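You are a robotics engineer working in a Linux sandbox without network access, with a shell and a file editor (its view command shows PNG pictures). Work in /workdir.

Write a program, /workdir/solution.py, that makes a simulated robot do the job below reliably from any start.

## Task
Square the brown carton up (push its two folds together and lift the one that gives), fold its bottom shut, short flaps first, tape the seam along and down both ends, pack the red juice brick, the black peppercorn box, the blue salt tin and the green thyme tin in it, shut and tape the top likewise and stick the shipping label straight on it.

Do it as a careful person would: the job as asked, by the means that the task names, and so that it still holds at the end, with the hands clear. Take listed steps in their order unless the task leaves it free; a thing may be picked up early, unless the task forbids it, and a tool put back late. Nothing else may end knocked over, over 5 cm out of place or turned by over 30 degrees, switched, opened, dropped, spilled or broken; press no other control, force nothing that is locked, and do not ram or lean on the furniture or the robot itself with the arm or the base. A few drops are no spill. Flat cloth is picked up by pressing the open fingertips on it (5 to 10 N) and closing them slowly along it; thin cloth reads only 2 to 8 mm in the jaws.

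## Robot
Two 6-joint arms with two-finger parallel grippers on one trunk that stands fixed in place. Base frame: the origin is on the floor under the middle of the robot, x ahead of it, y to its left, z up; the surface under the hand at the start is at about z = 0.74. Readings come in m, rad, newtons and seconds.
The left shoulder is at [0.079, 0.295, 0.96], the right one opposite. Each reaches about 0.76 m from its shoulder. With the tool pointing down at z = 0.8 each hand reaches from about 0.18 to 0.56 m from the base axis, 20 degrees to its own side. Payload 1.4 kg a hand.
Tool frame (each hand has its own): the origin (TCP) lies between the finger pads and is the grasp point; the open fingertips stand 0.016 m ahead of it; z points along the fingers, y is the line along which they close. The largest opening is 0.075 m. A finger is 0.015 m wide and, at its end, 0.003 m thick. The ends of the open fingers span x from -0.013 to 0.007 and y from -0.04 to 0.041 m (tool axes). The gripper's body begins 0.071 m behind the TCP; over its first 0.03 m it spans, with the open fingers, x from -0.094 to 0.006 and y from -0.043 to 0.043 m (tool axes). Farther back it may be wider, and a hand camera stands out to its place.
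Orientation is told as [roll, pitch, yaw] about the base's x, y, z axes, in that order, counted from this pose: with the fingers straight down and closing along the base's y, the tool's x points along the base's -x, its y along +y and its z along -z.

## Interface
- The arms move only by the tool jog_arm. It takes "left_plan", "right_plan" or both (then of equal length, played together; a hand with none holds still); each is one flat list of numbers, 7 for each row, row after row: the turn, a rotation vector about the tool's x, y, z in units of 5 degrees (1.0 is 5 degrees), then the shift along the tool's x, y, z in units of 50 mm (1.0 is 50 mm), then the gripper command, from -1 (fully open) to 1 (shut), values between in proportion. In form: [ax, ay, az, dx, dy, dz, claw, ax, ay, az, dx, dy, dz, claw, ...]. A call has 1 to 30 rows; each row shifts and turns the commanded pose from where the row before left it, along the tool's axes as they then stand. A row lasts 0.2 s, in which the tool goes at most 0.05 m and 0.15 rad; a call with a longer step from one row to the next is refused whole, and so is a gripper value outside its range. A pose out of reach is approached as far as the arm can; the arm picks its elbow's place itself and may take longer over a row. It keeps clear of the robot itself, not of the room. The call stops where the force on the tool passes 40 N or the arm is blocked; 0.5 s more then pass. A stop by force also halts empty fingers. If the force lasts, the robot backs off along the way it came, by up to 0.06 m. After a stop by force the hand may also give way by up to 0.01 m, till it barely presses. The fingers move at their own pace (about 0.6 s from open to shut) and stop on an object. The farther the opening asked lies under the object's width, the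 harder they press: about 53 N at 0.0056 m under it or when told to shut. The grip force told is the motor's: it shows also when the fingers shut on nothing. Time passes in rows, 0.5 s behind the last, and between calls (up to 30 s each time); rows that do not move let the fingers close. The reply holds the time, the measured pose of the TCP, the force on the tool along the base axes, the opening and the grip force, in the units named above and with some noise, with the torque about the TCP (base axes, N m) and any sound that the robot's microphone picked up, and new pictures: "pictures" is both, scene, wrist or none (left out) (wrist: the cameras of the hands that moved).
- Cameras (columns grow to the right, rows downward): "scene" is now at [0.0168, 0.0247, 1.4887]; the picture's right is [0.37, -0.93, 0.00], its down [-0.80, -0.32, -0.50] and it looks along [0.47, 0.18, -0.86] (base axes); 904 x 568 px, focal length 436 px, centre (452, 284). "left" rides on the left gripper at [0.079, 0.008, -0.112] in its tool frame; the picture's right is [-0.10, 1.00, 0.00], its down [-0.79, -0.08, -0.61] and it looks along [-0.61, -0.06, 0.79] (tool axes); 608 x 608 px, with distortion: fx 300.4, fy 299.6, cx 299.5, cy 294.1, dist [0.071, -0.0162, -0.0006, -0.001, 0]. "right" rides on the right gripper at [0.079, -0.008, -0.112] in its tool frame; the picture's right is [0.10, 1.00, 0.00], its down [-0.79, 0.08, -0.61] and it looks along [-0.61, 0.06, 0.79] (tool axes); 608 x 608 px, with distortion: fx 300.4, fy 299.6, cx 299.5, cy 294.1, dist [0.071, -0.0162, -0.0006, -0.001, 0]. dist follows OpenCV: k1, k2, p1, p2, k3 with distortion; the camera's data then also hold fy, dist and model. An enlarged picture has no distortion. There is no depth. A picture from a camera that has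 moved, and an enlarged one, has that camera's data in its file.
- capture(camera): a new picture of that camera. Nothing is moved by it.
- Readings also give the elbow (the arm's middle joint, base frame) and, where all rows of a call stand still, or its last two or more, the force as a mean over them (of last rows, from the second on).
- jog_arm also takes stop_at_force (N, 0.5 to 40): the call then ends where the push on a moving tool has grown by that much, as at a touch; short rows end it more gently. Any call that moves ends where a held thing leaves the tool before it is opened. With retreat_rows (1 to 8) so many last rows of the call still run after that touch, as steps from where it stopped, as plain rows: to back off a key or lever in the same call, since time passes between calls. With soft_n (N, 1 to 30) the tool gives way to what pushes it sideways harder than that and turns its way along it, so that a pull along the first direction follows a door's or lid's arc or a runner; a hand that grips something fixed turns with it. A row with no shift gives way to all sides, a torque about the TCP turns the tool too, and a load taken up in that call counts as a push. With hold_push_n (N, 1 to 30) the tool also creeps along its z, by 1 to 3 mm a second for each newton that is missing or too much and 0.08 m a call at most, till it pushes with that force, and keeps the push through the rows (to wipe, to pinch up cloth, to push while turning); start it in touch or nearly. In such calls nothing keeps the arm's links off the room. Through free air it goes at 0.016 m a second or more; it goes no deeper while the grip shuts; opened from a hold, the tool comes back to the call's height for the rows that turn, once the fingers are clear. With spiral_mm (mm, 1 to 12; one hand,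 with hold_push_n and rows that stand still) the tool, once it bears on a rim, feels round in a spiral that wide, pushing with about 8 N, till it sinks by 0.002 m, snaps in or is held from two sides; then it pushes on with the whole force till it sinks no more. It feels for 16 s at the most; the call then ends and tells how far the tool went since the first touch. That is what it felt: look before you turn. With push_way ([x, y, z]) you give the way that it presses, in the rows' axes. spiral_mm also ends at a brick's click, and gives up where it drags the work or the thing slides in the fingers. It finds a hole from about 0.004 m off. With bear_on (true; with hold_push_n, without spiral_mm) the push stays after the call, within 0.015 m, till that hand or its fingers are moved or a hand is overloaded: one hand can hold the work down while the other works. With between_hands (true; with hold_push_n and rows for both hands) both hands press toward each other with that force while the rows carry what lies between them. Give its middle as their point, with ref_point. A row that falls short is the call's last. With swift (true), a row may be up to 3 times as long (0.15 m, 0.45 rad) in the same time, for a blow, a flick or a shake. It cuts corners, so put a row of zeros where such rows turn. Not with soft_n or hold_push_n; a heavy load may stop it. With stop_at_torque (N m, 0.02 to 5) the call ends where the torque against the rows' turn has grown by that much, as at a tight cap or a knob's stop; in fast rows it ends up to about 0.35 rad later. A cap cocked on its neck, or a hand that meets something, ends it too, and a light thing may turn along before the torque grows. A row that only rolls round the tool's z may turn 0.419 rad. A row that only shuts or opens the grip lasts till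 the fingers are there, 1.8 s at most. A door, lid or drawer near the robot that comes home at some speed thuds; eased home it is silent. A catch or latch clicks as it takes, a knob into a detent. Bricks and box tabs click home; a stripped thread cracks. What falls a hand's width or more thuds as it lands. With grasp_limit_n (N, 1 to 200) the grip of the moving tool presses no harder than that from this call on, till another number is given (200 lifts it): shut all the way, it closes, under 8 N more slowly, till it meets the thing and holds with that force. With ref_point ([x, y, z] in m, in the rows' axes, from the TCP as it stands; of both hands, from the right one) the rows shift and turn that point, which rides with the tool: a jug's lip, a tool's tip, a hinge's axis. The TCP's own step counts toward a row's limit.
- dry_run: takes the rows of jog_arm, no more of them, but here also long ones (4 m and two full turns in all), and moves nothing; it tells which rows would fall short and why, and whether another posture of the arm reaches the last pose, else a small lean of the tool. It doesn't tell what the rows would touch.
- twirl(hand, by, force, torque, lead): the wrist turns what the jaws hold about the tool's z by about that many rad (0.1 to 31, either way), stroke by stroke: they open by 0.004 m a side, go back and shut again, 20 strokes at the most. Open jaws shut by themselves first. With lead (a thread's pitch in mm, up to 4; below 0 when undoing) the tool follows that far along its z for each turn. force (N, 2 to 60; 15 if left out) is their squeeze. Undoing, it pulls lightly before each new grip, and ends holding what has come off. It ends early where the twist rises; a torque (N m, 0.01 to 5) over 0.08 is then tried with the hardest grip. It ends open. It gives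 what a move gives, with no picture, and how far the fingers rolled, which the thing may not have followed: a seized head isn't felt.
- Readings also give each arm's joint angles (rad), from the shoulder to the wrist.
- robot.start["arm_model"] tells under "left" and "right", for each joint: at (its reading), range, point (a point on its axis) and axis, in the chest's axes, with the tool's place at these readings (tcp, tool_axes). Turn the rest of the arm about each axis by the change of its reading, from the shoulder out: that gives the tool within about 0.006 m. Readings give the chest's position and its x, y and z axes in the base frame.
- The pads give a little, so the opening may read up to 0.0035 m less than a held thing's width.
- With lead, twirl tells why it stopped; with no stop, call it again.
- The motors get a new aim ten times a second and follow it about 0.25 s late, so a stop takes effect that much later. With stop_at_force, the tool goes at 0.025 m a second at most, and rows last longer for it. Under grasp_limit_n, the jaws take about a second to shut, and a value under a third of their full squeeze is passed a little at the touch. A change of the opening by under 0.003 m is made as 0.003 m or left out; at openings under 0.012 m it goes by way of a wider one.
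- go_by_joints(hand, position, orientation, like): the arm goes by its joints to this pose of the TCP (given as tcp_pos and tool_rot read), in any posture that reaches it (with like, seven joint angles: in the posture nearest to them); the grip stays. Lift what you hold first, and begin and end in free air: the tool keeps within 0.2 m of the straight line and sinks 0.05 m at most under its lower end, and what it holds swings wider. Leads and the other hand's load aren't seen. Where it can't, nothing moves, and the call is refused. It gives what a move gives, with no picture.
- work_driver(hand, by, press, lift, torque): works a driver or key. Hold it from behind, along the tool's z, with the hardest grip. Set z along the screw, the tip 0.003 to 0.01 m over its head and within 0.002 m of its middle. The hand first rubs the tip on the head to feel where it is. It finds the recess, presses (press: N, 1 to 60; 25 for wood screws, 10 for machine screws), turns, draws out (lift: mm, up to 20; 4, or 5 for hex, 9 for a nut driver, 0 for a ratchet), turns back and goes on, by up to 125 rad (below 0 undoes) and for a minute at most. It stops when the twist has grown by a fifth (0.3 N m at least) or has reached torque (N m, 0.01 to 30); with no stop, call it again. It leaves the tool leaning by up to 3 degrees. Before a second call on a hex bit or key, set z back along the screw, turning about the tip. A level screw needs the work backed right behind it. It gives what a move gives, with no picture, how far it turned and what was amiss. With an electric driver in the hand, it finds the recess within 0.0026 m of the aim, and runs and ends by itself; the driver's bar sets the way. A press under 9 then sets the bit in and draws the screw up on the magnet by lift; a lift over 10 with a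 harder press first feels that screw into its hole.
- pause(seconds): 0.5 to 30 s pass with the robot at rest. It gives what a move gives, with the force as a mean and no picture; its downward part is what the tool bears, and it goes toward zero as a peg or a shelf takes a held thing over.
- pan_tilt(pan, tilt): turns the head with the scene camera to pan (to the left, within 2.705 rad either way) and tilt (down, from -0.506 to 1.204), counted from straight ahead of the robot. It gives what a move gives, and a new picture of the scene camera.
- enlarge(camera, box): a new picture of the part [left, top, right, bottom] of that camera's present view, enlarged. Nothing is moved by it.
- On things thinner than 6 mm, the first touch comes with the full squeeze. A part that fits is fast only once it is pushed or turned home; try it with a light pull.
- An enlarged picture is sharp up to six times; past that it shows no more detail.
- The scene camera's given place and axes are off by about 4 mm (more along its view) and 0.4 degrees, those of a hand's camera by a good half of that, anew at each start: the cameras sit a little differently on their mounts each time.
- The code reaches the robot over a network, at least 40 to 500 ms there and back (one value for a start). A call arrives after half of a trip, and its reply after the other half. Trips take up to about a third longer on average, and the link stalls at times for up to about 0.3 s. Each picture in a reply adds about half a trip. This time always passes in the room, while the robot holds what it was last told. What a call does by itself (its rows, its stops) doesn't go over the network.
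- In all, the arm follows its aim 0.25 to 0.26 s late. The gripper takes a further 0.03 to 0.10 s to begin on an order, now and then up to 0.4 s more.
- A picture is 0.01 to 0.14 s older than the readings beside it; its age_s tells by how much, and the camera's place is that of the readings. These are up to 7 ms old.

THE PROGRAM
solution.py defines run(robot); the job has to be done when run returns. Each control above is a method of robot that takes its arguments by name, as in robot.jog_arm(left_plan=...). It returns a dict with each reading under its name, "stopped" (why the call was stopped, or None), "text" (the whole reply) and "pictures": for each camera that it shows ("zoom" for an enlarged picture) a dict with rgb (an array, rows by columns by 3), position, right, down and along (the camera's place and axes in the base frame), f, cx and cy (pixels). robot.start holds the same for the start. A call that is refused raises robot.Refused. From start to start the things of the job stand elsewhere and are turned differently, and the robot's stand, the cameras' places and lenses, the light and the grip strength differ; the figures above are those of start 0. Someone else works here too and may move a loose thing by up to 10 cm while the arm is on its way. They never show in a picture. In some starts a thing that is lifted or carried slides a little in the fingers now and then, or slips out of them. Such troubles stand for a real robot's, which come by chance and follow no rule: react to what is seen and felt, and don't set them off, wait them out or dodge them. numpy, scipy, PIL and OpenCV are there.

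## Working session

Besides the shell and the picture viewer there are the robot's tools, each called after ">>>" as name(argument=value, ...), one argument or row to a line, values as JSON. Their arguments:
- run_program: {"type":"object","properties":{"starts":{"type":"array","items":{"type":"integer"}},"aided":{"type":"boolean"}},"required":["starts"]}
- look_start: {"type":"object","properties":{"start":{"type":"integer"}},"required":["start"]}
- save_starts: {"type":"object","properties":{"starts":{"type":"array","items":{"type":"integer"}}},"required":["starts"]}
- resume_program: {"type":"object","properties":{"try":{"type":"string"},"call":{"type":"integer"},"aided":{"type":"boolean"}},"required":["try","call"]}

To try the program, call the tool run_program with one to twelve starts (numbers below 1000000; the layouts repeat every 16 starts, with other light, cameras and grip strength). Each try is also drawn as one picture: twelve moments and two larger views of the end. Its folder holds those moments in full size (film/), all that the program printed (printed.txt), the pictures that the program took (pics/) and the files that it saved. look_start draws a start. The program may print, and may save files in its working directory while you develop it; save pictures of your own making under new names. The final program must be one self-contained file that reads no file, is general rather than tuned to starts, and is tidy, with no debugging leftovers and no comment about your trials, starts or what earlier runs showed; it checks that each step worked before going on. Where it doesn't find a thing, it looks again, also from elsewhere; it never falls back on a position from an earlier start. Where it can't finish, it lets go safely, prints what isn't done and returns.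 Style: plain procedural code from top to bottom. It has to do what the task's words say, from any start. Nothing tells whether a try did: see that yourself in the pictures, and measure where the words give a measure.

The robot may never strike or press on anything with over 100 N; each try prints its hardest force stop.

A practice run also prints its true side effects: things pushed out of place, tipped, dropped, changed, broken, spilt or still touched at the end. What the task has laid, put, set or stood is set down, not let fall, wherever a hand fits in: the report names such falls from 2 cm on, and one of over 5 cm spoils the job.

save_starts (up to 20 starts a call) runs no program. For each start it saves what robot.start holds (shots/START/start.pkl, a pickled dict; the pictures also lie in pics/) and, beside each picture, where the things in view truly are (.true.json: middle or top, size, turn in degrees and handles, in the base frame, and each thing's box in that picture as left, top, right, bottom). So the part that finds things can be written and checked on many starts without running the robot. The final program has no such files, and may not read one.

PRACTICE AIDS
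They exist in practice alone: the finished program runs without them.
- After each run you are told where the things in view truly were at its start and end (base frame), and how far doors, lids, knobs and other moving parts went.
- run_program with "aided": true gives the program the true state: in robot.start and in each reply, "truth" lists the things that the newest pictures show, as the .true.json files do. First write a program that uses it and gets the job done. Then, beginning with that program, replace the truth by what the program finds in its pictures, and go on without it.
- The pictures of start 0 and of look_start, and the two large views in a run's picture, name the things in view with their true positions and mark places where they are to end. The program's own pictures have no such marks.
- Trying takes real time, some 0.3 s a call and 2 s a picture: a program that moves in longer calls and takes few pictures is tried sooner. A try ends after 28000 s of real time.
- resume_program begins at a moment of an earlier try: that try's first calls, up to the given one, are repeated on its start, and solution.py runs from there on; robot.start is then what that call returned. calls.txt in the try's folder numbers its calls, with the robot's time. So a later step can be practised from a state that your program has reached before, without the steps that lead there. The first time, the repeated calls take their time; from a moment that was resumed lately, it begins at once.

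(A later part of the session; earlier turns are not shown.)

```bash
cd /workdir; cat src/g_tape.py src/i_room.py
```

```text
# ---- taping
END = LENGTH / 2 + BOARD
def seam(K):
    """The frame on the middle of the upper seam: x along it toward the robot, z up."""
    return frame(rz(heading(-np.sign(K[0, 0]) * K[:3, 0])), K[:3, 3] + (HEIGHT / 2 + BOARD) * Z)
def gun_pose(p, tilt):
    """The hand's pose in the seam's frame, with the gun's roller at this place and its handle tilted forward."""
    R = ry(tilt * D) @ np.column_stack([-Z, -X, Y])
    return frame(R, p - R @ ROLLER) @ (S['grip'] if S['held']['right'] is not None else GRIPS[0])
def roller(H): return at(inv(H) @ pose('right') @ inv(S['grip']), ROLLER)
def press_roller(H, p, tilt, force, hold):
    """Bring the roller to this place with this force, while the left hand holds the carton against it; gives the force still wanting."""
    F = H[:3, :3] @ force; point = at(inv(S['grip']), ROLLER); aims = {'right': bear('right', H @ gun_pose(p, tilt), F, point)}
    if hold is not None: aims['left'] = bear('left', hold, -0.8 * F * V(1, 1, 0) - 16 * Z)
    r = play(aims, 0.05)
    P('  roller', np.round(roller(H), 3), np.round(p, 3), round(tilt), np.round(force, 1), np.round(H[:3, :3].T @ felt('right', point), 1), 'L', np.round(at(inv(H), tip('left')), 3), re.findall('heard.*', r['text'])); show()  # dev
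def wanting(H, error):
    """The force that moves the roller by this much."""
    J = H[:3, :3].T @ jacobian('right', joints('right'), at(inv(S['grip']), ROLLER))[:3]
    return np.linalg.solve(J / STIFF @ J.T, error)
def roll(H, press, step, goal, tilt, hold):
    """Roll along a face of the carton in steps with this force on it, keeping to the seam's line, till the roller has come as far as goal."""
    start = roller(H); way, into = unit(step), unit(press); force = press + V(0.7, 0, 2) * way; free = 1 - np.abs(into); lefts = [1, 1, 1]; most = V(3, 2 if hold is None else 4, 5)
    for _ in range(30):
        left = goal - dot(roller(H), way); lefts.append(left)
        if left < (0.003 if left < lefts[-4] - 0.002 else 0.015) or 'snap' in S['heard']: return
        p = roller(H) * V(1, 0, 1) + way * min(left, norm(step)); press_roller(H, p, tilt(p), force, hold)
        if dot(roller(H) - start, into) > 0.02: raise Failed('the roller has run off the carton')
        force = press + free * np.clip(force + 0.6 * wanting(H, free * (p - roller(H))), -most, most)
    raise Failed('the roller is stuck')
def hover(H, p, tilt, hold, near):
    """Bring the roller to this place through the air."""
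    force = 0 * Z
    for _ in range(5):
        press_roller(H, p, tilt, force, hold)
        if (np.abs(p - roller(H)) < near).all(): return force
        force = force + 0.8 * wanting(H, p - roller(H))
    return force
def taping_ways(K, flaps):
    """The right hand's way with the gun, and the left hand's holds on the near end and on the far end of the seam."""
    H = seam(K); carton = panels(K, S['skew'], turned(flaps, upper_end(K), dict.fromkeys(range(4), 90 * D))); held = S['held']['right']; r = END + 0.012
    way = [gun_pose(V(x, 0, z), tilt) for x, z, tilt in ((-r - 0.035, -0.047, 3), (-r, 0.022, 3), (0.06 - r, 0.012, 3), (0, 0.012, 20), (r - 0.025, 0.012, 52), (r, 0.012, 52), (r, -0.055, 52), (r, -0.055, 25), (r + 0.03, 0.045, 25))]
    if held is None: carry('right', inv(GRIPS[0]), GUN_BALLS)
    rated = [pick('right', H, ways(lambda: way), 0.012, width=0.022, skip=['carton', 'arm'])]; Q = ik('right', H @ np.array(way))[0]
    for other, rise, places, sides, towards in ((Q[:3], 0.07, (0.07, 0.08, 0.06), [0], [180]), (Q[4:8], 0.035, (-0.04, -0.07, -0.01, 0.02), (0, -0.018, -0.036), range(60, 241, 30))):
        options = ways(lambda x, y, lean, toward, camera: [tool(lean, toward, camera, x, y, z) for z in (rise, 0)], places, sides, (20, 12), towards, (180, 0))
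        rated.append(pick('left', H, options, 0.015, width=0.06, touch=['carton'], other=other, carton=carton))
    S['held']['right'] = held
    return rated
def hold_long_flaps(H, hold):
    """Catch both long flaps with the left hand's open fingers, and press them shut."""
    K = S['K']; end = upper_end(K); first = np.clip(S['flaps'][end, [0, 2]].min(), 35 * D, 70 * D)
    on_both = lambda angle, width, more=0: shifted(hold, ((WIDTH - width) / 2 / np.tan(angle) + more) * Z)
    travel('left', on_both(first, 0.075, 0.035), 0.075); servo('left', on_both(first, 0.075, 0.022))
    for a, width, force in ((first, 0.075, 2), ((first + 70 * D) / 2, 0.064, 6), (72 * D, 0.05, 10), (90 * D, 0.044, 16)):
        push('left', on_both(a, width), -force * Z, widths={'left': width})
        loc(H, round(a / D))  # dev
    if at(inv(H), tip('left'))[2] > 0.008: raise Failed('the long flaps do not shut')
    set_carton(K, S['skew'], turned(S['flaps'], end, dict.fromkeys(range(4), 90 * D)))
def lift_off(hand, T, away=0.05 * Z): push(hand, T, 0 * Z, 0.1); go(hand, shifted(T, away))
def track():
    """The seam's frame from a new close-up, as the carton shifts under the hands."""
    pic = carton_picture(S['K'], 0.2); K, share = refine([pic], 'brown', solids(panels(np.eye(4), S['skew'], S['flaps'])), S['K'], 0.012, 0.3)
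    P('  track', round(share, 2), np.round(at(inv(seam(S['K'])), seam(K)[:3, 3]), 3), round(wrap(heading(K[:3, 0]) - heading(S['K'][:3, 0])) / D, 1))  # dev
    if share > 0.5: set_carton(K, S['skew'], S['flaps'])
    report('tracked', pic)  # dev
    return seam(S['K'])
def land(H, p, tilt, press, hold, aside=0):
    """Bring the roller from this place onto a wall; it drifts sideways as the force grows, so the aim is put right till it is on the seam's line."""
    for _ in range(3):
        hover(H, p + aside * Y, tilt, hold, V(0.008, 0.004, 0.004)); press_roller(H, p + aside * Y + 0.005 * unit(press), tilt, press, hold)
        if abs(roller(H)[1]) < 0.005: return
        aside = np.clip(aside - roller(H)[1], -0.018, 0.018)
def tape():
    """Roll the gun up the far wall, along the seam and down the near wall, and cut the tape."""
    _, ((_, hold), _), _ = best(*taping_ways(S['K'], S['flaps'])); hold_long_flaps(seam(S['K']), hold); H = track(); p = V(-END - 0.02, 0, -0.045); upright = lambda p: 3
    travel('right', H @ gun_pose(p - 0.027 * X, 3), speed=0.15); land(H, p, 3, 6 * X, hold); S['heard'] = ''
    roll(H, 6 * X, 0.008 * Z, -0.014, upright, hold); far = roller(H)[0]; near = far + 2 * END + 0.022; started = 'rip' in S['heard']
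    press_roller(H, roller(H), 3, 0.5 * X + 1.5 * Z, hold); hover(H, V(far, 0, 0.022), 3, hold, V(0.02, 0.02, 0.005))
    force = hover(H, V(far + 0.022, 0, 0.02), 3, hold, V(0.005, 0.006, 0.01)); press_roller(H, V(far + 0.022, 0, 0.011), 3, force * X - 6 * Z, hold)
    if not started: raise Failed('the tape does not take')
    if roller(H)[2] < -0.003: raise Failed('the roller has missed the top')
    roll(H, -6 * Z, 0.014 * X, far + 0.06, upright, hold); press_roller(H, roller(H), 3, -8 * Z, None); lift_off('left', hold, H[:3, :3] @ V(0.02, 0, 0.06)); park('left')
    for goal in (0.03, near - 0.028): H = track(); roll(H, -6 * Z, 0.014 * X, goal, lambda p: np.interp(p[0], (-0.04, END - 0.02), (3, 52)), None)
    if 'snap' in S['heard']: raise Failed('the tape has torn')
    top = roller(H)[2]; (above, hold), _ = taping_ways(S['K'], S['flaps'])[2]; travel('left', above, 0.05); go('left', hold); push('left', hold, -16 * Z)
    hover(H, V(near, 0, top), 52, hold, V(0.004, 0.01, 0.01)); H = track(); rips = S['heard'].count('rip')
    land(H, V(near, 0, top - 0.026), 52, -6 * X, hold, -0.006); roll(H, -6 * X, -0.009 * Z, 0.054 - top, lambda p: 52, hold)
    if S['heard'].count('rip') < rips + 3 and 'snap' not in S['heard']: H = track(); land(H, V(near, 0, top - 0.05), 52, -7.5 * X, hold, -0.006)
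    P(S['heard'])  # dev
    p = roller(H)
    for tilt in (52, 44, 36, 29, 22):
        if tilt < 52: press_roller(H, p, tilt, -4 * X, hold)
        if 'snap' in S['heard']: break
    S['whole'] = True; press_roller(H, p + 0.03 * X, tilt, 0 * X, hold); lift_off('left', hold, (above - hold)[:3, 3]); attempt(park, 'left'); go('right', H @ gun_pose(p + V(0.03, 0, 0.1), tilt))
def tape_shows(depths=(0.022, 0.032)):
    """Whether tape shows all along the upper seam, and so far down the near wall."""
    H = seam(S['K']); pic = close_up(H[:3, 3], 0.16); line = [(x, 0) for x in np.linspace(-0.09, 0.09, 7)] + [(END, -z) for z in depths]
    across = sample(cv2.GaussianBlur(tone(pic, 'tape'), (0, 0), 2), pixel(pic, at(H, np.array([[(x, y, z) for y in (-0.008, 0.008, -0.042, 0.042)] for x, z in line]))))
    P('  tape shows', np.round((across[:, :2].mean(1) - across[:, 2:].mean(1)) * 100).astype(int))  # dev
    return (across[:, :2].mean(1) - across[:, 2:].mean(1)).min() > 0.02
def tape_seam():
    """Take the gun from its place, tape the upper seam, and put the gun back."""
    end = upper_end(S['K']); S['whole'] = False
    def run_tape():
        shut_long_flaps(); best(*[(way, rating - 0.4) for way, rating in taping_ways(S['K'], S['flaps'])]); locate('gun')
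        if gun_reach(GRIPS[0], S['at']['gun']) < 0.6: move_gun(gun_spot(lambda: [clearance(S['things']['carton']) / 0.1], -2))
        take_gun(GRIPS[0]); tape(); park('left'); put_back('right')
    work(run_tape, lambda: measure(1, long_flaps(end, 8)) and S['whole'] and tape_shows())
    S['taped'][end] = True; set_carton(S['K'], S['skew'], turned(S['flaps'], end, dict.fromkeys(range(4), 90 * D)))
# ---- making room on a crowded table
def drawing_way(name, top, step):
    """The best way for the right hand's open fingertips to ride on this point of a thing's top, by this step."""
    out = heading(top - BASE['right']) / D; stops = (0, 0.04), (0, 0), (0.5, 0), (1, 0), (1, 0.04)
    options = ways(lambda lean, aside, camera: [tool(lean, out + aside, camera, top + part * step + up * Z) for part, up in stops], (0, 10, 20), (0, 40, -40), (180, 0))
    return pick('right', np.eye(4), options, 0.01, width=0.055, skip=[name])
def draw_along(name, top, step):
    """Press on a thing's top, and draw it along the table by this step."""
    (above, *way, off), _ = best(drawing_way(name, top, step))[0]
    travel('right', above, 0.055); servo('right', shifted(way[0], 0.012 * Z)); push('right', way[0], -8 * Z); push('right', way, 2 * unit(step) - 8 * Z, 0.04)
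    for force in (3.5, 5, 6.5, 8):
        loc(way[-1], 'drawn')  # dev
        if dot(way[-1][:3, 3] - tip('right'), unit(step)) > 0.005: push('right', way[-1], force * unit(step) - 8 * Z, 0.04)
    lift_off('right', way[-1], (off - way[-1])[:3, 3])
def free_gun():
    """If the gun lies too near the robot to be gripped, draw it away; it will be put back as near its place as the hand gets."""
    def reach(G): return max(gun_reach(grip, G) for grip in GRIPS)
    def draw_gun():
        now = S['at']['gun']; draw_along('gun', at(now @ ROLL[0], 0, 0, ROLL[1][2]), 0.06 * away); set_thing('gun', shifted(now, 0.05 * away))
    def drawn():
        park(); locate('gun')
        return reach(S['at']['gun']) > 0.3
    if reach(S['at']['gun']) > -0.3: return
    spots = [shifted(S['at']['gun'] @ frame(rz(turn * D), 0 * Z), 0.03 * level(a * D)) for turn in (0, 12, -12) for a in range(0, 360, 30)]
    S['home']['gun'] = max(spots, key=lambda G: reach(G) + reach(between(S['at']['gun'], G, 0.7))); away = unit((S['home']['gun'] - S['at']['gun'])[:3, 3]); persist(draw_gun, drawn)
def lane(G):
    """The room that the label's feeder takes up on its way between this frame and the one beside its own place."""
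    home = S['home']['label']; x, y, _ = at(inv(home), G[:3, 3])
    return home @ offset(x, y / 2, 0) @ FEEDER[0], FEEDER[1] + abs(y) / 2 * Y
def slide_feeder(goal):
    """Push the label's feeder along one of its axes into this frame, a step at a time, and straighten it by degrees; pushing a little upward eases it."""
    def rest(): return (goal - S['at']['label'])[:3, 3]
    course = max([*goal[:3, :2].T, *-goal[:3, :2].T], key=lambda axis: dot(axis, rest())); doubt = {'left': 0.25, 'right': 0}; stuck = 0
    for _ in range(20):
        way = dot(rest(), course); askew = heading((inv(goal) @ S['at']['label'])[:3, 0]); straight = abs(askew) < 15 * D
        if way < (0.01 if straight else -0.015): return
        turn = askew - np.clip(askew, -12 * D, 12 * D); axis = rz(turn) @ course; slant = np.clip(dot(rest(), np.cross(Z, course)) / 0.08, -0.27, 0.27)
        force = 11.5 * rz(np.clip(slant - turn, -0.27, 0.27)) @ axis + 3.5 * Z
        choices = [(axis, min(far, max(way, 0.01 + 0.01 * (not straight)) + min(0.007 * stuck, 0.014)), force, hand) for far in (0.05, 0.1, 0.15)[:1 + 2 * int(straight)] for hand in HANDS]
        how = best(search(lambda how: [shoving_way('label', *how)[1]], choices, [0.45 - 3 * far + doubt[hand] for _, far, _, hand in choices]))[0][0]
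        if attempt(shove, 'label', *how): let_go()
        park(); locate('label'); stuck = (stuck + 1) * (dot(rest(), course) > way - 0.012); doubt[how[3]] += 0.15 * (stuck > 0)
    raise Failed("the label's feeder does not slide")
def move_items(names):
    """Move these items out of the way, the easiest to grip first."""
    names = list(names)
    while names: attempt(move_item, names.pop(np.argmax([any_grasp(name, S['things'][name][0][0])[1] for name in names])), PACKING)
def clear_table():
    """Plan where the carton is to be opened, and move the items, the label's feeder and the gun that would be in the way."""
    free_gun(); things = dict(S['things']); home = S['at']['label']
    for name in ('gun', *ITEMS): del S['things'][name]
    def rate(G):
        set_thing('label', G); yield 1 if G is home else clearance([lane(G)], 'label') / 0.008
        yield search(opening_rating, *opening_spots())[1]
    shifts = [V(x, y * side, 0) for x, y in ((0, 0.044), (0.028, 0.3), (0.028, 0.35), (0.028, 0.4)) for side in (1, -1)]
    aside = search(rate, [home] + [home @ offset(*shift) for shift in shifts], np.r_[0, 0.35 + 1.4 * norm(np.array(shifts))])[0]
    set_thing('label', aside); goal = search(opening_rating, *opening_spots())[0]
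    P('  feeder', np.round(at(inv(home), aside[:3, 3]), 3), 'opening', np.round(goal[:2, 3], 3), round(heading(goal[:3, 0]) / D))  # dev
    S['busy'] = [lane(aside), *panels(*raised(goal, 135)), *[(T @ SHEET[0], SHEET[1]) for T in sheet_path(sheet(), goal)[0]]]; set_thing('label', home); S['things'] = things
    def in_the_way(name): return aside is not home and aloof(S['at'][name]) < 0
    names = [name for name in ITEMS if handy(name, S['things'][name][0][0]) < 0.5 or in_the_way(name)]
    ahead = at(inv(home), aside[:3, 3])[0]; pushing_room = [lane(aside)] * (aside is not home) + [box(home @ offset(-0.06, 0, -0.05), 0.12, 0, 0.05)] * int(ahead > 0.01)
    first = [name for name in names if any(box_gap(b, S['at'][name][:3, 3])[0] < 0.11 for b in pushing_room)]; move_items(first)
    for G in (home @ offset(ahead, 0, 0), aside) * (aside is not home): attempt(slide_feeder, G)
    del S['busy'][0]; move_items([name for name in names if name not in first]); move_items(filter(in_the_way, ITEMS)); clear_gun()
def make_way(goal):
    """Draw the shut carton to where the label's feeder can slide into this frame, and the label can be taken from there."""
    now = S['at']['label']; K, *shape = carton_state()
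    def clear(): return min(box_gap(lane(now), at(T, CORNERS * half)).min() for T, half in S['things']['carton'])
    def rate(step):
        set_carton(shifted(K, step), *shape); yield min(clear() - 0.02, clearance(S['things']['carton']), inside(at(S['K'], CORNERS * V(0.1, 0.07, 0)))) / 0.025
        yield drawing_way('carton', seam(K)[:3, 3], step)[1]
        yield best_label_grip()[1]
    def draw_carton(): draw_along('carton', seam(S['K'])[:3, 3], spot - S['K'][:3, 3]); set_carton(frame(S['K'][:3, :3], spot), *shape)
    steps = spread_over(np.eye(4), V(0.21, 0.21), 0.03); set_thing('label', goal); spot = K[:3, 3] + search(rate, steps, norm(steps))[0]; set_thing('label', now); set_carton(K, *shape)
    P('  spot', np.round(spot, 3))  # dev
    if norm(spot - K[:3, 3]) > 0.01: persist(draw_carton, lambda: measure() and norm(spot - S['K'][:3, 3]) < 0.02)
    locate('label')
def feeder_back():
    """Slide the label's feeder back if it is far from its place."""
    def away(): return norm((S['at']['label'] - S['home']['label'])[:3, 3]) > 0.048
    goal = S['home']['label'] @ offset(0.015, 0, 0)
    if away(): make_way(goal)
    for _ in range(3):
        if away(): attempt(slide_feeder, goal)
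    if away(): raise Failed("the label's feeder is not back in its place")
```

```bash
cd /workdir; cat src/h_pack.py
```

```text
# ---- packing
FLOOR = TABLE + 2 * BOARD + 0.001
SLOTS = {'red juice brick': (-0.05, 0.034), 'black peppercorn box': (-0.05, -0.034), 'blue salt tin': (0.035, 0.034), 'green thyme tin': (0.035, -0.034)}
def bending_ways(K, flaps, i, angle):
    boards = panels(K, S['skew'], flaps); F, half = boards.pop(8 + (i + 2) % 4)
    steps = [turned(flaps, 1, {i: a}) for a in np.linspace(flaps[1, i], angle * D, 9)]
    def way(*how):
        T = pinch(half[0], *how)
        return [shifted(T, -0.05 * T[:3, 2]), T]
    R, rating = pick('right', F, ways(way, (1, -1), (120, 105, 135), half[0] - V(0.012, 0.027), (1, -1)), 0.012, width=0.03, skip=['arm'], carton=boards); yield R, rating, steps
    pitches = [(p, q) for p in (0, -10, -20, -30) for q in (-20, -30)]
    L, rating = sweep('left', K, i, steps, 0.02, 0.058, pitches, ROLLS, (0, -0.02, 0.02), R, V(-0.04, 0, 0.13) if i % 2 else V(0, 0, 0.09), -1); yield L, rating, steps
def bend_flap(i, angle):
    """Hold the carton by the opposite top flap, and bend this one outward to this angle, or as far as there is room; it springs halfway back."""
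    K = S['K']; angle = search(lambda a: (way[1] + 0.5 for way in bending_ways(K, S['flaps'], i, a)), angle + V(0, 10, 20), V(0, 0.25, 0.5))[0]; ((above, hold), _, steps), (L, _, _) = best(*bending_ways(K, S['flaps'], i, angle))
    pinch_flap('right', above, hold); travel('left', L[0], 0.02); follow(K, {'left': (i, L, 0.02, 5 if i % 2 else 7)}, steps, hold, -1)
    go('left', L[-3], L[-4], L[-5], L[-1]); push('right', hold, 0 * Z); jaws('right', 0.03); go('right', above)
    set_carton(K, S['skew'], turned(steps[-1], 1, {i: angle / 2 * D}))
def bend(i, angle):
    work(lambda: bend_flap(i, angle), lambda: measure(1, some_flaps(1, [i], 10)) and S['flaps'][1, i] < -25 * D)
def item_grip(half, grasp, turn=0):
    """The hand's pose in an item's frame: the jaws close along its y, on its upper part."""
    lean, along, twist = grasp
    return frame(rz(turn * D), 0 * Z) @ tool(lean, twist, 180, (half[0] - half[1]) * along, 0, half[2] - 0.017)
def item_balls(half): return np.column_stack([np.vstack([CORNERS, CORNERS[::2] * V(1, 0, 1), CORNERS[::2] * V(0, 1, 1)]) * (half - 0.006), np.full(16, 0.006)])
def jaws_for(half): return min(2 * half[1] + 0.022, 0.075)
# A grasp is the fingers' lean, their place along the item and their twist; the awkward ones only serve to move an item.
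GRASPS = [(lean, 0.5, 0) for lean in (0, 8, 15, 22, -8, 32)]
AWKWARD = [(lean, along, twist) for twist in (0, 14, -14) for along in (0.5, -1) for lean in (-24, 15, 28, 40)]
HOLDS = list(itertools.product(GRASPS, HANDS))
def taking_way(name, G, grasp, hand):
    """The best way down onto this item in this frame, by this grasp."""
    half = S['things'][name][0][1]; turns = range(0, 360, 20) if abs(half[0] - half[1]) < 0.001 else (0, 180)
    return pick(hand, G, ways(lambda t: [shifted(item_grip(half, grasp, t), z * Z) for z in (0.08, 0)], turns), 0.008, width=jaws_for(half), skip=[name])
def out_from_under(G, half):
    """The step that takes an item out from under the label's free end."""
    P = at(inv(S['at']['label']) @ G, GRID * half); under = (np.abs(P[:, 1]) < 0.056) & (P[:, 0] < 0)
    return -S['at']['label'][:3, 0] * (P[under, 0] + LABEL[0] / 2 + 0.012).max(initial=0)
def take_item(name, grasp, hand):
    G, half = S['things'][name][0]; (_, grip), _ = best(taking_way(name, G, grasp, hand))[0]
    take(hand, name, inv(G) @ grip, jaws_for(half), 2 * half[1], 10); carry(hand, inv(item_grip(half, grasp)), item_balls(half)); S['load'][hand] = Z, 0 * Z
    T = shifted(pose(hand), out_from_under(G, half)); go(hand, shifted(T, 0.008 * Z), shifted(T, 0.08 * Z))
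def any_grasp(name, G, hands=HANDS):
    """The best grasp and hand for this item in this frame, and their rating."""
    choices = [(grasp, hand) for grasp in GRASPS + AWKWARD for hand in hands]
    return search(lambda how: [taking_way(name, G, *how)[1]], choices, np.arange(len(choices)) * 0.005)
def bulk(name): return box(S['K'], LENGTH + 2 * BOARD, WIDTH + 2 * BOARD, HEIGHT) if name == 'carton' else S['things'][name][0]
def shoving_width(name): return min(2 * bulk(name)[1][1] - 0.025, 0.06 if name == 'label' else 0.07)
def shoving_way(name, axis, far, force, hand):
    """The best way for both fingertips to push a thing so far with this force, on the side that faces away from this axis."""
    G, half = bulk(name); along = unit(force * V(1, 1, 0)); step = far * along; behind = G[:3, 3] - half[2] * Z - (axis + along / dot(along, axis)) / 2 * (dot(np.abs(axis @ G[:3, :3]), half) + 0.005)
    # The fingers come and go farther back where the label's free end sticks out over them.
    off = 0.035 if name == 'label' and dot(axis, G[:3, 0]) > 0.7 else 0.015
    stops = (0, off, 0.09), (0, off, 0), *[(part, 0, 0) for part in np.linspace(0, 1, 3 + 2 * (far > 0.09))], (1, off, 0), (1, off, 0.045), (1, off, 0.09)
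    def way(pitch, roll, camera, height):
        R = rz(heading(axis)) @ rx(roll * D) @ aim_axes(pitch * D, 0, camera * D); flank = (2 - height) * half[2] * max(-np.tan(pitch * D), 0)
        return [frame(R, behind + part * step - (back + flank) * axis + height * half[2] * Z - up * unit(R[:, 2] - 0.5 * Z)) for part, back, up in stops]
    options = ways(way, (55, 45, 30, 15, 0, -10, -20), ROLLS, (0, 180), (0.7, 1, 1.35))
    # Fingers that lean back and aside at once bear unevenly on the thing's upper edge, and turn it.
    options[1].reshape(7, 7, 2, 3)[5:, 1:] += 0.005
    moving = [(np.array([shifted(T, part * step) for part, _, _ in stops]), half) for T, half in S['things'][name]]
    return pick(hand, np.eye(4), options, 0.004, 0.9 * force, width=shoving_width(name), skip={name} - {'carton'}, touch=['carton'], tips=8, carton=moving + S['things']['carton'] * (name != 'carton'))
def shove(name, axis, far, force, hand):
    """Push a thing along the table with about this force, harder while it lags, and sideways while it strays."""
    (near, behind, *on, back, _, off), _ = best(shoving_way(name, axis, far, force, hand))[0]; step = (on[-1] - on[0])[:3, 3]; aside = np.cross(Z, axis); steer = 0
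    P('  shove', name, hand, np.round(step, 3), round(_, 1))  # dev
    travel(hand, near, shoving_width(name)); go(hand, between(near, behind, 0.8)); servo(hand, behind, limit=5); part = 0.7
    for T in on:
        while True:
            push(hand, T, part * force + steer * norm(force) * aside, 0.04); lag = T[:3, 3] - tip(hand); steer = np.clip(steer + 6 * dot(lag, aside), -0.3, 0.3)
            P('    lag', np.round([dot(lag, axis), dot(lag, aside), lag[2]], 3), round(part, 2), round(steer, 2))  # dev
            if part > 1.35 or dot(lag, axis) < 0.004: break
            part += 0.12
    loc(on[-1], 'shoved')  # dev
    if name == 'carton': set_carton(shifted(S['K'], step), S['skew'], S['flaps'])
    else: set_thing(name, shifted(S['at'][name], step))
    push(hand, back, 0 * Z); go(hand, off)
def shove_item(name):
    """Push an item that cannot be gripped where it lies along the table, to where it can."""
    G, half = S['things'][name][0]; choices = [(level(a * D), far, 2 * level(a * D), hand) for far in (0.04, 0.08, 0.12) for a in range(0, 360, 15) for hand in HANDS]
    def rate(how):
        T = shifted(G, how[0] * how[1]); yield min(inside(T[:3, 3]) - 0.04, clearance([(between(G, T, t), half) for t in (0.33, 0.67, 1)], name) + 0.004) / 0.008
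        yield any_grasp(name, T)[1]
        yield shoving_way(name, *how)[1]
    shove(name, *search(rate, choices, [3 * how[1] for how in choices])[0]); park(); locate(name)
# About where the carton will stand open for packing.
PACKING = place(0.44, -0.03, 160 * D) @ offset(0, 0, HEIGHT / 2 + BOARD)
def handy(name, G):
    """How well an item in this frame can be taken while the carton stands open for packing."""
    things = S['things']; S['things'] = things if 'packed' in things else dict(things, carton=panels(PACKING, 90 * D, V((90, 90, 90, 90), (-45, -52, 0, 0)) * D))
    rating = min(box_gap(b, G[:3, 3])[0] for b in S['things']['carton']) / 0.08, search(lambda how: [taking_way(name, G, *how)[1]], HOLDS[:8], np.zeros(8))[1]; S['things'] = things
    return min(rating)
def aloof(G):
    """How well an item in this frame keeps out of the room that the opening will take up."""
    return min([box_gap(b, G[:3, 3])[0] for b in S['busy']], default=1) / 0.04 - 1
def is_free(p, name):
    """Whether this spot is one that the right hand could put a small item on, were this item gone."""
    return 0.22 < norm((p - BASE['right'])[:2]) < 0.56 and inside(p) > 0.045 and aloof(offset(*p)) > 0.3 and clearance([box(offset(*p), 0.05, 0.05, 0.03)], name) > 0.02
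def move_item(name, work, least=0):
    """Set an item down on a free spot, far from the place of the work, and handy for packing if there is such a spot; if need be, by way of the other hand."""
    def carry_item():
        locate(name)
        if any_grasp(name, S['things'][name][0][0])[1] < 0: shove_item(name)
        G, half = S['things'][name][0]; grasps = {hand: any_grasp(name, G, [hand]) for hand in HANDS}; choices, prices = [], []
        def rate(how):
            T, grasp, hand = how
            yield min(grasps[hand][1] + 0.3, max(aloof(T), 0.3))
            yield min(inside(T[:3, 3]) - 0.04, clearance([(shifted(T, half[2] * Z), half), (T, half)], name) - 0.015) / 0.02
            yield taking_way(name, T, grasp, hand)[1]
            yield max(handy(name, T), 0.4)
            if aloof(T) < 0: yield max(0.05, *[taking_way(name, T, plain, OTHER[hand])[1] - 0.6 for plain in GRASPS[:3]]) if relay else aloof(T)
        spots = spread_over(S['at']['table'] @ offset(0, 0, half[2]), TOP[1], 0.025); free = spots[[is_free(p, name) for p in spots]]
        for ((grasp, hand), _), p in itertools.product(grasps.values(), spots):
            for turn in (0, 0.6, -0.6)[:1 + 2 * int(half[0] > half[1])] * int(0.22 < norm((p - BASE[hand])[:2]) < 0.56):
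                choices.append((frame(rz(heading(p - BASE['left' if p[1] > -0.15 else 'right']) + turn), p), grasp, hand))
                waste = sum(box_gap((choices[-1][0], half), free) < 0.05) / (len(free) + 10) + (norm(p - G[:3, 3]) < 0.06)
                prices.append(0.5 - min(norm(p[:2] - work[:2, 3]), 0.45) + 0.4 * waste + 0.02 * min((GRASPS + AWKWARD).index(grasp), 8) + 0.03 * (hand == 'right'))
        (goal, grasp, hand), rating = search(rate, choices, prices); (_, down), _ = best(taking_way(name, goal, grasp, hand))[0]
        P('  item', name, hand, np.round(G[:2, 3], 3), np.round(goal[:2, 3], 3), grasp, round(rating, 2))  # dev
        if rating < least: raise Failed('there is no free spot for the %s' % name)
        take_item(name, grasp, hand); _, G, T = S['taken'][hand]; S['taken'][hand] = name, down @ inv(T) @ G, down; put_back(hand)
    def seen():
        park(); locate(name)
        return True
    for relay in (aloof(S['at'][name]) < 0, False):
        persist(carry_item, seen, 4, strict=True)
        if aloof(S['at'][name]) > -0.25: return
def plan_room(rate, choices, prices):
    """The best choice, its rating, and the items that have to be moved for it, if that helps much."""
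    choice, rating = search(rate, choices, prices); items = {name: S['things'].pop(name) for name in ITEMS if name in S['things'] and rating < 0.75}; in_the_way = []
    other, better = search(rate, choices, prices) if items else (choice, rating)
    if better > rating + 0.25:
        choice, rating = other, better
        for name in items:
            S['things'][name] = items[name]
            if search(rate, [choice], [0])[1] < rating - 0.15: in_the_way.append(name); del S['things'][name]
    S['things'].update(items)
    return choice, rating, in_the_way
def make_room(rate, choices, prices, work=None):
    """The best choice and its rating, with the items moved away from the place of the work, or else from the chosen frame."""
    for _ in range(3):
        choice, rating, in_the_way = plan_room(rate, choices, prices)
        if not in_the_way: return choice, rating
        for name in in_the_way: attempt(move_item, name, choice if work is None else work)
    return search(rate, choices, prices)
def floor(): return frame(rz(heading(np.sign(S['K'][0, 0]) * S['K'][:3, 0])), V(*S['K'][:2, 3], FLOOR))
def slots(name):
    """The places for an item, on the carton's floor or on what is packed, and their prices; its own corner is cheapest."""
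    own = V(*SLOTS[name], 0); free = [V(x, y, 0) for x in (-0.065, -0.05, -0.025, 0, 0.02, 0.035, 0.05, 0.065) for y in (0.034, -0.034)]
    tops = [at(inv(floor()), at(T, 0, 0, half[2])) for T, half in S['packed'].values() if T[2, 3] < FLOOR + 0.03]
    prices = V(*[(norm(p - own) > 0) * 0.3 + norm(p - own) for p in free], *[0.55] * len(tops))
    return free + tops, prices + [0.5 * sum(norm(p - tried) < 0.03 for tried in S['blocked']) for p in free + tops]
def packing_ways(name, slot, grasp, hand):
    """The best way to take this item by this grasp, and to set it on this place in the carton."""
    G, half = S['things'][name][0]; grip = item_grip(half, grasp)
    yield taking_way(name, G, grasp, hand)
    def way(tilt, pitch, turn, du, lean):
        T = frame(rx(tilt * D) @ ry(pitch * D) @ rz(turn * D), slot + V(du, 0, half[2] + 0.015)) @ grip; entry, mouth = tool(lean, 0, 180, -0.06, 0, 0.207), tool(lean, 0, 180, -0.02, 0, 0.152)
        over = shifted(T, V(0, -T[1, 2] * 0.03, 0.04))
        return [entry, mouth, between(mouth, over, 0.6), over, T]
    options = ways(way, np.copysign(V(12, 17, 22), slot[1]), (0, 6, -6, 12), (0, 10, -10), (0, 0.006, -0.006), (15, 25)); carry(hand, inv(grip), item_balls(half))
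    rated = pick(hand, floor(), options, 0.01, width=2 * half[1] + 0.008, skip=[name]); carry(hand, None, None)
    yield rated
def put_in(name):
    """Take an item gently, and set it down in its corner of the carton."""
    def plan(): return search(lambda how: (r for _, r in packing_ways(name, slot, *how)), HOLDS, [0.02 * GRASPS.index(grasp) + 0.2 * (grasp[0] > 30) + 0.1 * HANDS.index(hand) for grasp, hand in HOLDS])
    def fit(slot): return search(lambda grasp: [list(packing_ways(name, slot, grasp, 'left'))[1][1]], GRASPS[:3], np.arange(3) * 0.1)[1]
    def lower():
        go(hand, way[1]); servo(hand, way[1], 1); go(hand, *way[2:4], speed=0.08); servo(hand, way[3], limit=6)
        go(hand, way[4], speed=0.05); push(hand, shifted(way[4], -0.012 * Z), -3 * Z); T = pose(hand) @ inv(item_grip(half, grasp))
        loc(np.eye(4), name)  # dev
        if T[2, 3] > FLOOR + slot[2] + half[2] + 0.022 or opening(hand) < half[1]: raise Failed('the %s does not get to the bottom' % name)
        release(hand, 2 * half[1] + 0.01); S['packed'][name] = frame(rz(heading(T[:3, 0])), V(*T[:2, 3], FLOOR + slot[2] + half[2])), half
        P('   item', TR.get(name), np.round(T[:3, 3], 3))  # dev
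    locate(name); slot = search(lambda slot: [fit(slot) + 0.75], *slots(name))[0]; room = fit(slot); (grasp, hand), rating = plan()
    P('  slot', name, slot, round(room, 2), hand, grasp, round(rating, 2))  # dev
    if rating < min(0.5, room - 0.25): move_item(name, S['K']); (grasp, hand), rating = plan()
    _, (way, _) = best(*packing_ways(name, slot, grasp, hand)); half = S['things'][name][0][1]
    take_item(name, grasp, hand); travel(hand, way[0], speed=0.15); trouble = attempt(lower)
    go(hand, *[T for T in way[:0:-1] if T[2, 3] > tip(hand)[2] - 0.015], way[0])
    if trouble: S['blocked'].append(slot); raise Failed(trouble)
# The items' red and blue against their green, as logarithms, beyond those of the card.
TINTS = {None: (0, 0), 'red juice brick': (0.7, 0.3), 'black peppercorn box': (-0.2, 0.28), 'blue salt tin': (-0.55, 0.6), 'green thyme tin': (-0.5, 0)}
def seen_inside(pic):
    """The boxes round the items that show on the carton's floor."""
    F = floor() @ offset(-0.09, -0.07, 0); grid = np.stack(np.meshgrid(np.arange(180), np.arange(140), [34]), -1)[:, :, 0] / 1000; found = {}
    tint = np.log(sample(cv2.GaussianBlur(pic['rgb'], (0, 0), 1.5), pixel(pic, at(F, grid))) + 4); tint = tint[..., ::2] - tint[..., 1:2]; tint -= np.median(tint, (0, 1))
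    nearest = norm(tint[:, :, None] - np.array(list(TINTS.values()))).argmin(-1); taken = np.zeros(nearest.shape, np.uint8)
    for name in ITEMS:
        mask = np.uint8(cv2.blur(np.float32(nearest == list(TINTS).index(name)) * (1 - taken), (15, 15)) > 0.4)
        for rim in cv2.findContours(mask, cv2.RETR_EXTERNAL, cv2.CHAIN_APPROX_SIMPLE)[0]:
            if cv2.contourArea(rim) < 650: continue
            middle, size, turn = cv2.minAreaRect(rim); height = 2 * S['kind'][name][1]; cv2.drawContours(taken, [rim], -1, 1, cv2.FILLED); cv2.drawContours(taken, [rim], -1, 1, 7)
            found[name] = box(F @ frame(rz(turn * D), V(*middle, height * 500) / 1000), *V(*size) / 1000, height)
    return found
def is_packed(name):
    """Look into the carton, and note where the items have come to lie."""
    park(); seen = seen_inside(close_up(S['K'][:3, 3], 0.14))
    P('  inside', *[(n[:3], np.round(at(inv(floor()), T[:3, 3])[:2], 3), np.round(half[:2] * 2, 3)) for n, (T, half) in seen.items()])  # dev
    for n in seen.keys() & {name, *S['packed']}:
        if n not in S['packed'] or S['packed'][n][0][2, 3] - S['packed'][n][1][2] < FLOOR + 0.02: S['packed'][n] = seen[n]; S['at'].pop(n, None); S['things'].pop(n, None)
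    S['things']['packed'] = list(S['packed'].values())
    return measure() and name in S['packed']
def pack():
    """Spread the top flaps that are in the way, and put the items in."""
    S['packed'] = {}; S['things']['packed'] = []; bend(sides(S['K'], (0, 2))[0], -85); bend(ends(S['K'])[0], -110)
    mark('spread')  # dev
    for name in SLOTS: S['blocked'] = []; work(lambda: put_in(name), lambda: is_packed(name))
    del S['things']['packed']
```

```bash
cd /workdir; cat /tmp/mf.txt; python - <<'E'
import ast,glob
for f in sorted(glob.glob('src/*.py'))[:-1]:
    t=ast.parse(open(f).read())
    print(f,[n.name for n in t.body if isinstance(n,ast.FunctionDef) and not ast.get_docstring(n)])
E
grep -oh "S\['[a-z_K]*'\]" src/[a-j]*.py | sort | uniq -c | sort -rn | awk '{printf "%s %s; ",$2,$1}'; cat mock.py | head -80
```

```text
src/a_arm.py ['V', 'norm', 'unit', 'expm', 'logm', 'rx', 'ry', 'rz', 'wrap', 'heading', 'level', 'axes', 'frame', 'inv', 'at', 'shifted', 'between', 'dot', 'ideal_joints', 'ideal_links', 'nudge', 'seat', 'fk', 'hand_balls', 'balls', 'carry', 'box', 'box_gap', 'off_body', 'jacobian', 'felt', 'reading', 'pose', 'tip', 'joints', 'opening', 'begin', 'call', 'note', 'go', 'jaws', 'push', 'travel', 'place']
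src/b_see.py ['solids', 'camera_frame', 'pixel', 'sample', 'look', 'turn_head']
src/c_find.py ['offset', 'set_thing', 'kinds']
src/d_square.py ['carton_state', 'set_carton', 'feel_flap', 'grab_flap', 'turned', 'back_flap', 'flap_edge', 'from_below', 'opening_rating', 'flap_is_up', 'along_arc', 'some_flaps', 'square_up']
src/e_gun.py ['release', 'gun_reach', 'take_gun', 'gun']
src/f_fold.py ['upper_end', 'sides', 'states', 'long_flaps', 'ends', 'pinch_flap', 'set_flaps', 'press_on', 'press_off', 'folded']
src/g_tape.py ['roller', 'lift_off']
src/h_pack.py ['bending_ways', 'bend', 'item_balls', 'jaws_for', 'take_item', 'bulk', 'shoving_width', 'floor']
src/i_label.py ['best_label_grip', 'stick_label', 'lab']
src/i_room.py []
src/j_run.py ['turn_over', 'run']
S['K'] 62; S['at'] 59; S['things'] 55; S['flaps'] 38; S['skew'] 34; S['aim'] 14; S['packed'] 10; S['heard'] 10; S['last'] 9; S['home'] 8; S['held'] 8; S['grip'] 8; S['taken'] 7; S['pan'] 7; S['fix'] 7; S['width'] 6; S['load'] 6; S['kind'] 6; S['taped'] 5; S['n'] 5; S['eye'] 5; S['sent'] 4; S['mount'] 4; S['busy'] 4; S['adrift'] 4; S['whole'] 3; S['spot'] 3; S['missed'] 3; S['blocked'] 3; S['apart'] 3; S['step'] 2; S['size'] 2; S['robot'] 2; S['rng'] 2; S['quiet'] 2; S['least'] 2; S['label'] 2; S['head'] 2; S['carton'] 2; S['before'] 2; # mock.py run mark [last]: run the job from a mark with a perfect robot and no pictures
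import sys,pickle,glob,re,time,numpy as np
from scipy.spatial.transform import Rotation as Rot
src=''.join(open(f).read() for f in sorted(glob.glob('src/*.py')))
src=re.sub(r"(?m)^( +)if (?!min\(r\[1\]).*: raise Failed\(.*$",r'\1pass',src)
G={'__name__':'sol'};exec(compile(src,'sol','exec'),G);S=G['S'];open('/tmp/mock_src.py','w').write(src)
s,t=pickle.loads(pickle.load(open(glob.glob('runs/'+sys.argv[1]+'*')[0]+'/marks.pkl','rb'))[sys.argv[2]]);S.update(s);S['taped']=s['taped'] if np.ndim(s.get('taped')) else np.array([s['step']>5,s['step']>9]);G['TR'].update(t)
for k,v in dict(apart=0.005,missed=[],busy=[]).items(): S.setdefault(k,v)
import os
LAY=os.environ.get('LAY') or {'111_start82':'2'}.get(sys.argv[1])
def put(n,x,y,t): G['set_thing'](n,G['frame'](G['rz'](t*np.pi/180),np.array([x,y,S['at'][n][2,3]])))
if LAY=='2': put('leaflet',0.478,-0.514,-46)
if LAY=='8':
    for n,p in zip(G['ITEMS'],((0.416,-0.086,83),(0.529,-0.017,0),(0.366,-0.004,0),(0.42,0.149,-50))): put(n,*p)
V=len(sys.argv)>4;T0=[time.time()]
def P(*a):
    l=' '.join(map(str,a))
    if l.startswith('  chose'):
        if not V: return
    elif not re.match(('BEGIN|'*V+'TROUBLE|FAILED|UNREACH|DONE|  (opening|gun spot|move|tip|spot|item|shove|feeder|slot)'),l): return
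    print(l.replace('np.float64','')[:170]+(' [%.0fs]'%(time.time()-T0[0]) if l[0] in 'BD' else ''),flush=True)
class Mock:
    class Refused(Exception): pass
    def __getattr__(self,n):
        def f(**kw):
            for h in ('left','right'):
                if h+'_plan' in kw:
                    rows=np.reshape(kw[h+'_plan'],(-1,7));assert np.linalg.norm(rows[:,:3],axis=1).max()*5*np.pi/180<=0.15 and np.linalg.norm(rows[:,3:6],axis=1).max()<=1,rows
            return dict(S['last'],t=S['last']['t']+1)
        return f
S['last']={'left_joint angles':[],'right_joint angles':[],'t':0,'text':'','stopped':None,'left_tcp_pos':0,'left_opening':0.003,'right_opening':0.003};S['robot']=Mock()
G['TRUE']={h:S['aim'][h] for h in S['aim']}
def bear(hand,T,force=0,point=0): return list(G['ik'](hand,np.reshape(T,(-1,4,4)))[0])
def measure(skew=1,flaps=1,hands=G['HANDS']):
    G['park'](*hands);S.pop('before',None);return True
def roll(H,into,step,goal,tilt,hold):
    p=G['roller'](H);w=G['unit'](step);p=p+w*(goal-p@w);G['press_roller'](H,p,tilt(p),0*w,hold);S['heard']+='rip'*9
nop=lambda *a,**k:True
G.update(refine=lambda pics,c,b,T,*a:(T,1),P=P,joints=lambda h:S['aim'][h],bear=bear,measure=measure,roll=roll,**dict.fromkeys('locate check watch look close_up loc show gun lab mark label_lies report versus turn_head'.split(),nop),begin=nop,restore=lambda:S['step'],LAST=int(sys.argv[3]) if len(sys.argv)>3 else 99)
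best0=G['best']
def best(*rated):
    r=[round(float(x[1]),1) for x in rated]
    if min(r)<0.5: print('   low',sys._getframe(1).f_code.co_name,r)
    return best0(*rated)
G['best']=best
G['opening']=lambda h:0.02*(sys._getframe(1).f_code.co_name!='lay_label')
G.update(track=lambda:G['seam'](S['K']),land=lambda H,p,tilt,press,hold,aside=0:G['press_roller'](H,p,tilt,0*press,hold),tape_shows=nop,squared=nop,in_view=lambda *a:False)
def is_packed(name):
    G['park']();S['at'].pop(name,None);S['things'].pop(name,None);S['things']['packed']=list(S['packed'].values());return name in S['packed']
G['is_packed']=is_packed
def mark(name): pickle.dump(pickle.dumps(({k:v for k,v in S.items() if k not in('robot','last')},{})),open('/tmp/mark_%s_%s.pkl'%(LAY or sys.argv[1],name),'wb'))
G['mark']=mark
if os.environ.get('FROM'): S.update(pickle.loads(pickle.load(open('/tmp/mark_%s_%s.pkl'%(LAY or sys.argv[1],os.environ['FROM']),'rb')))[0])
S['things']['plate']=[G['box'](G['offset'](0,0,0.87),0.314,0.866,0.05)]
G['run'](S['robot'])
```

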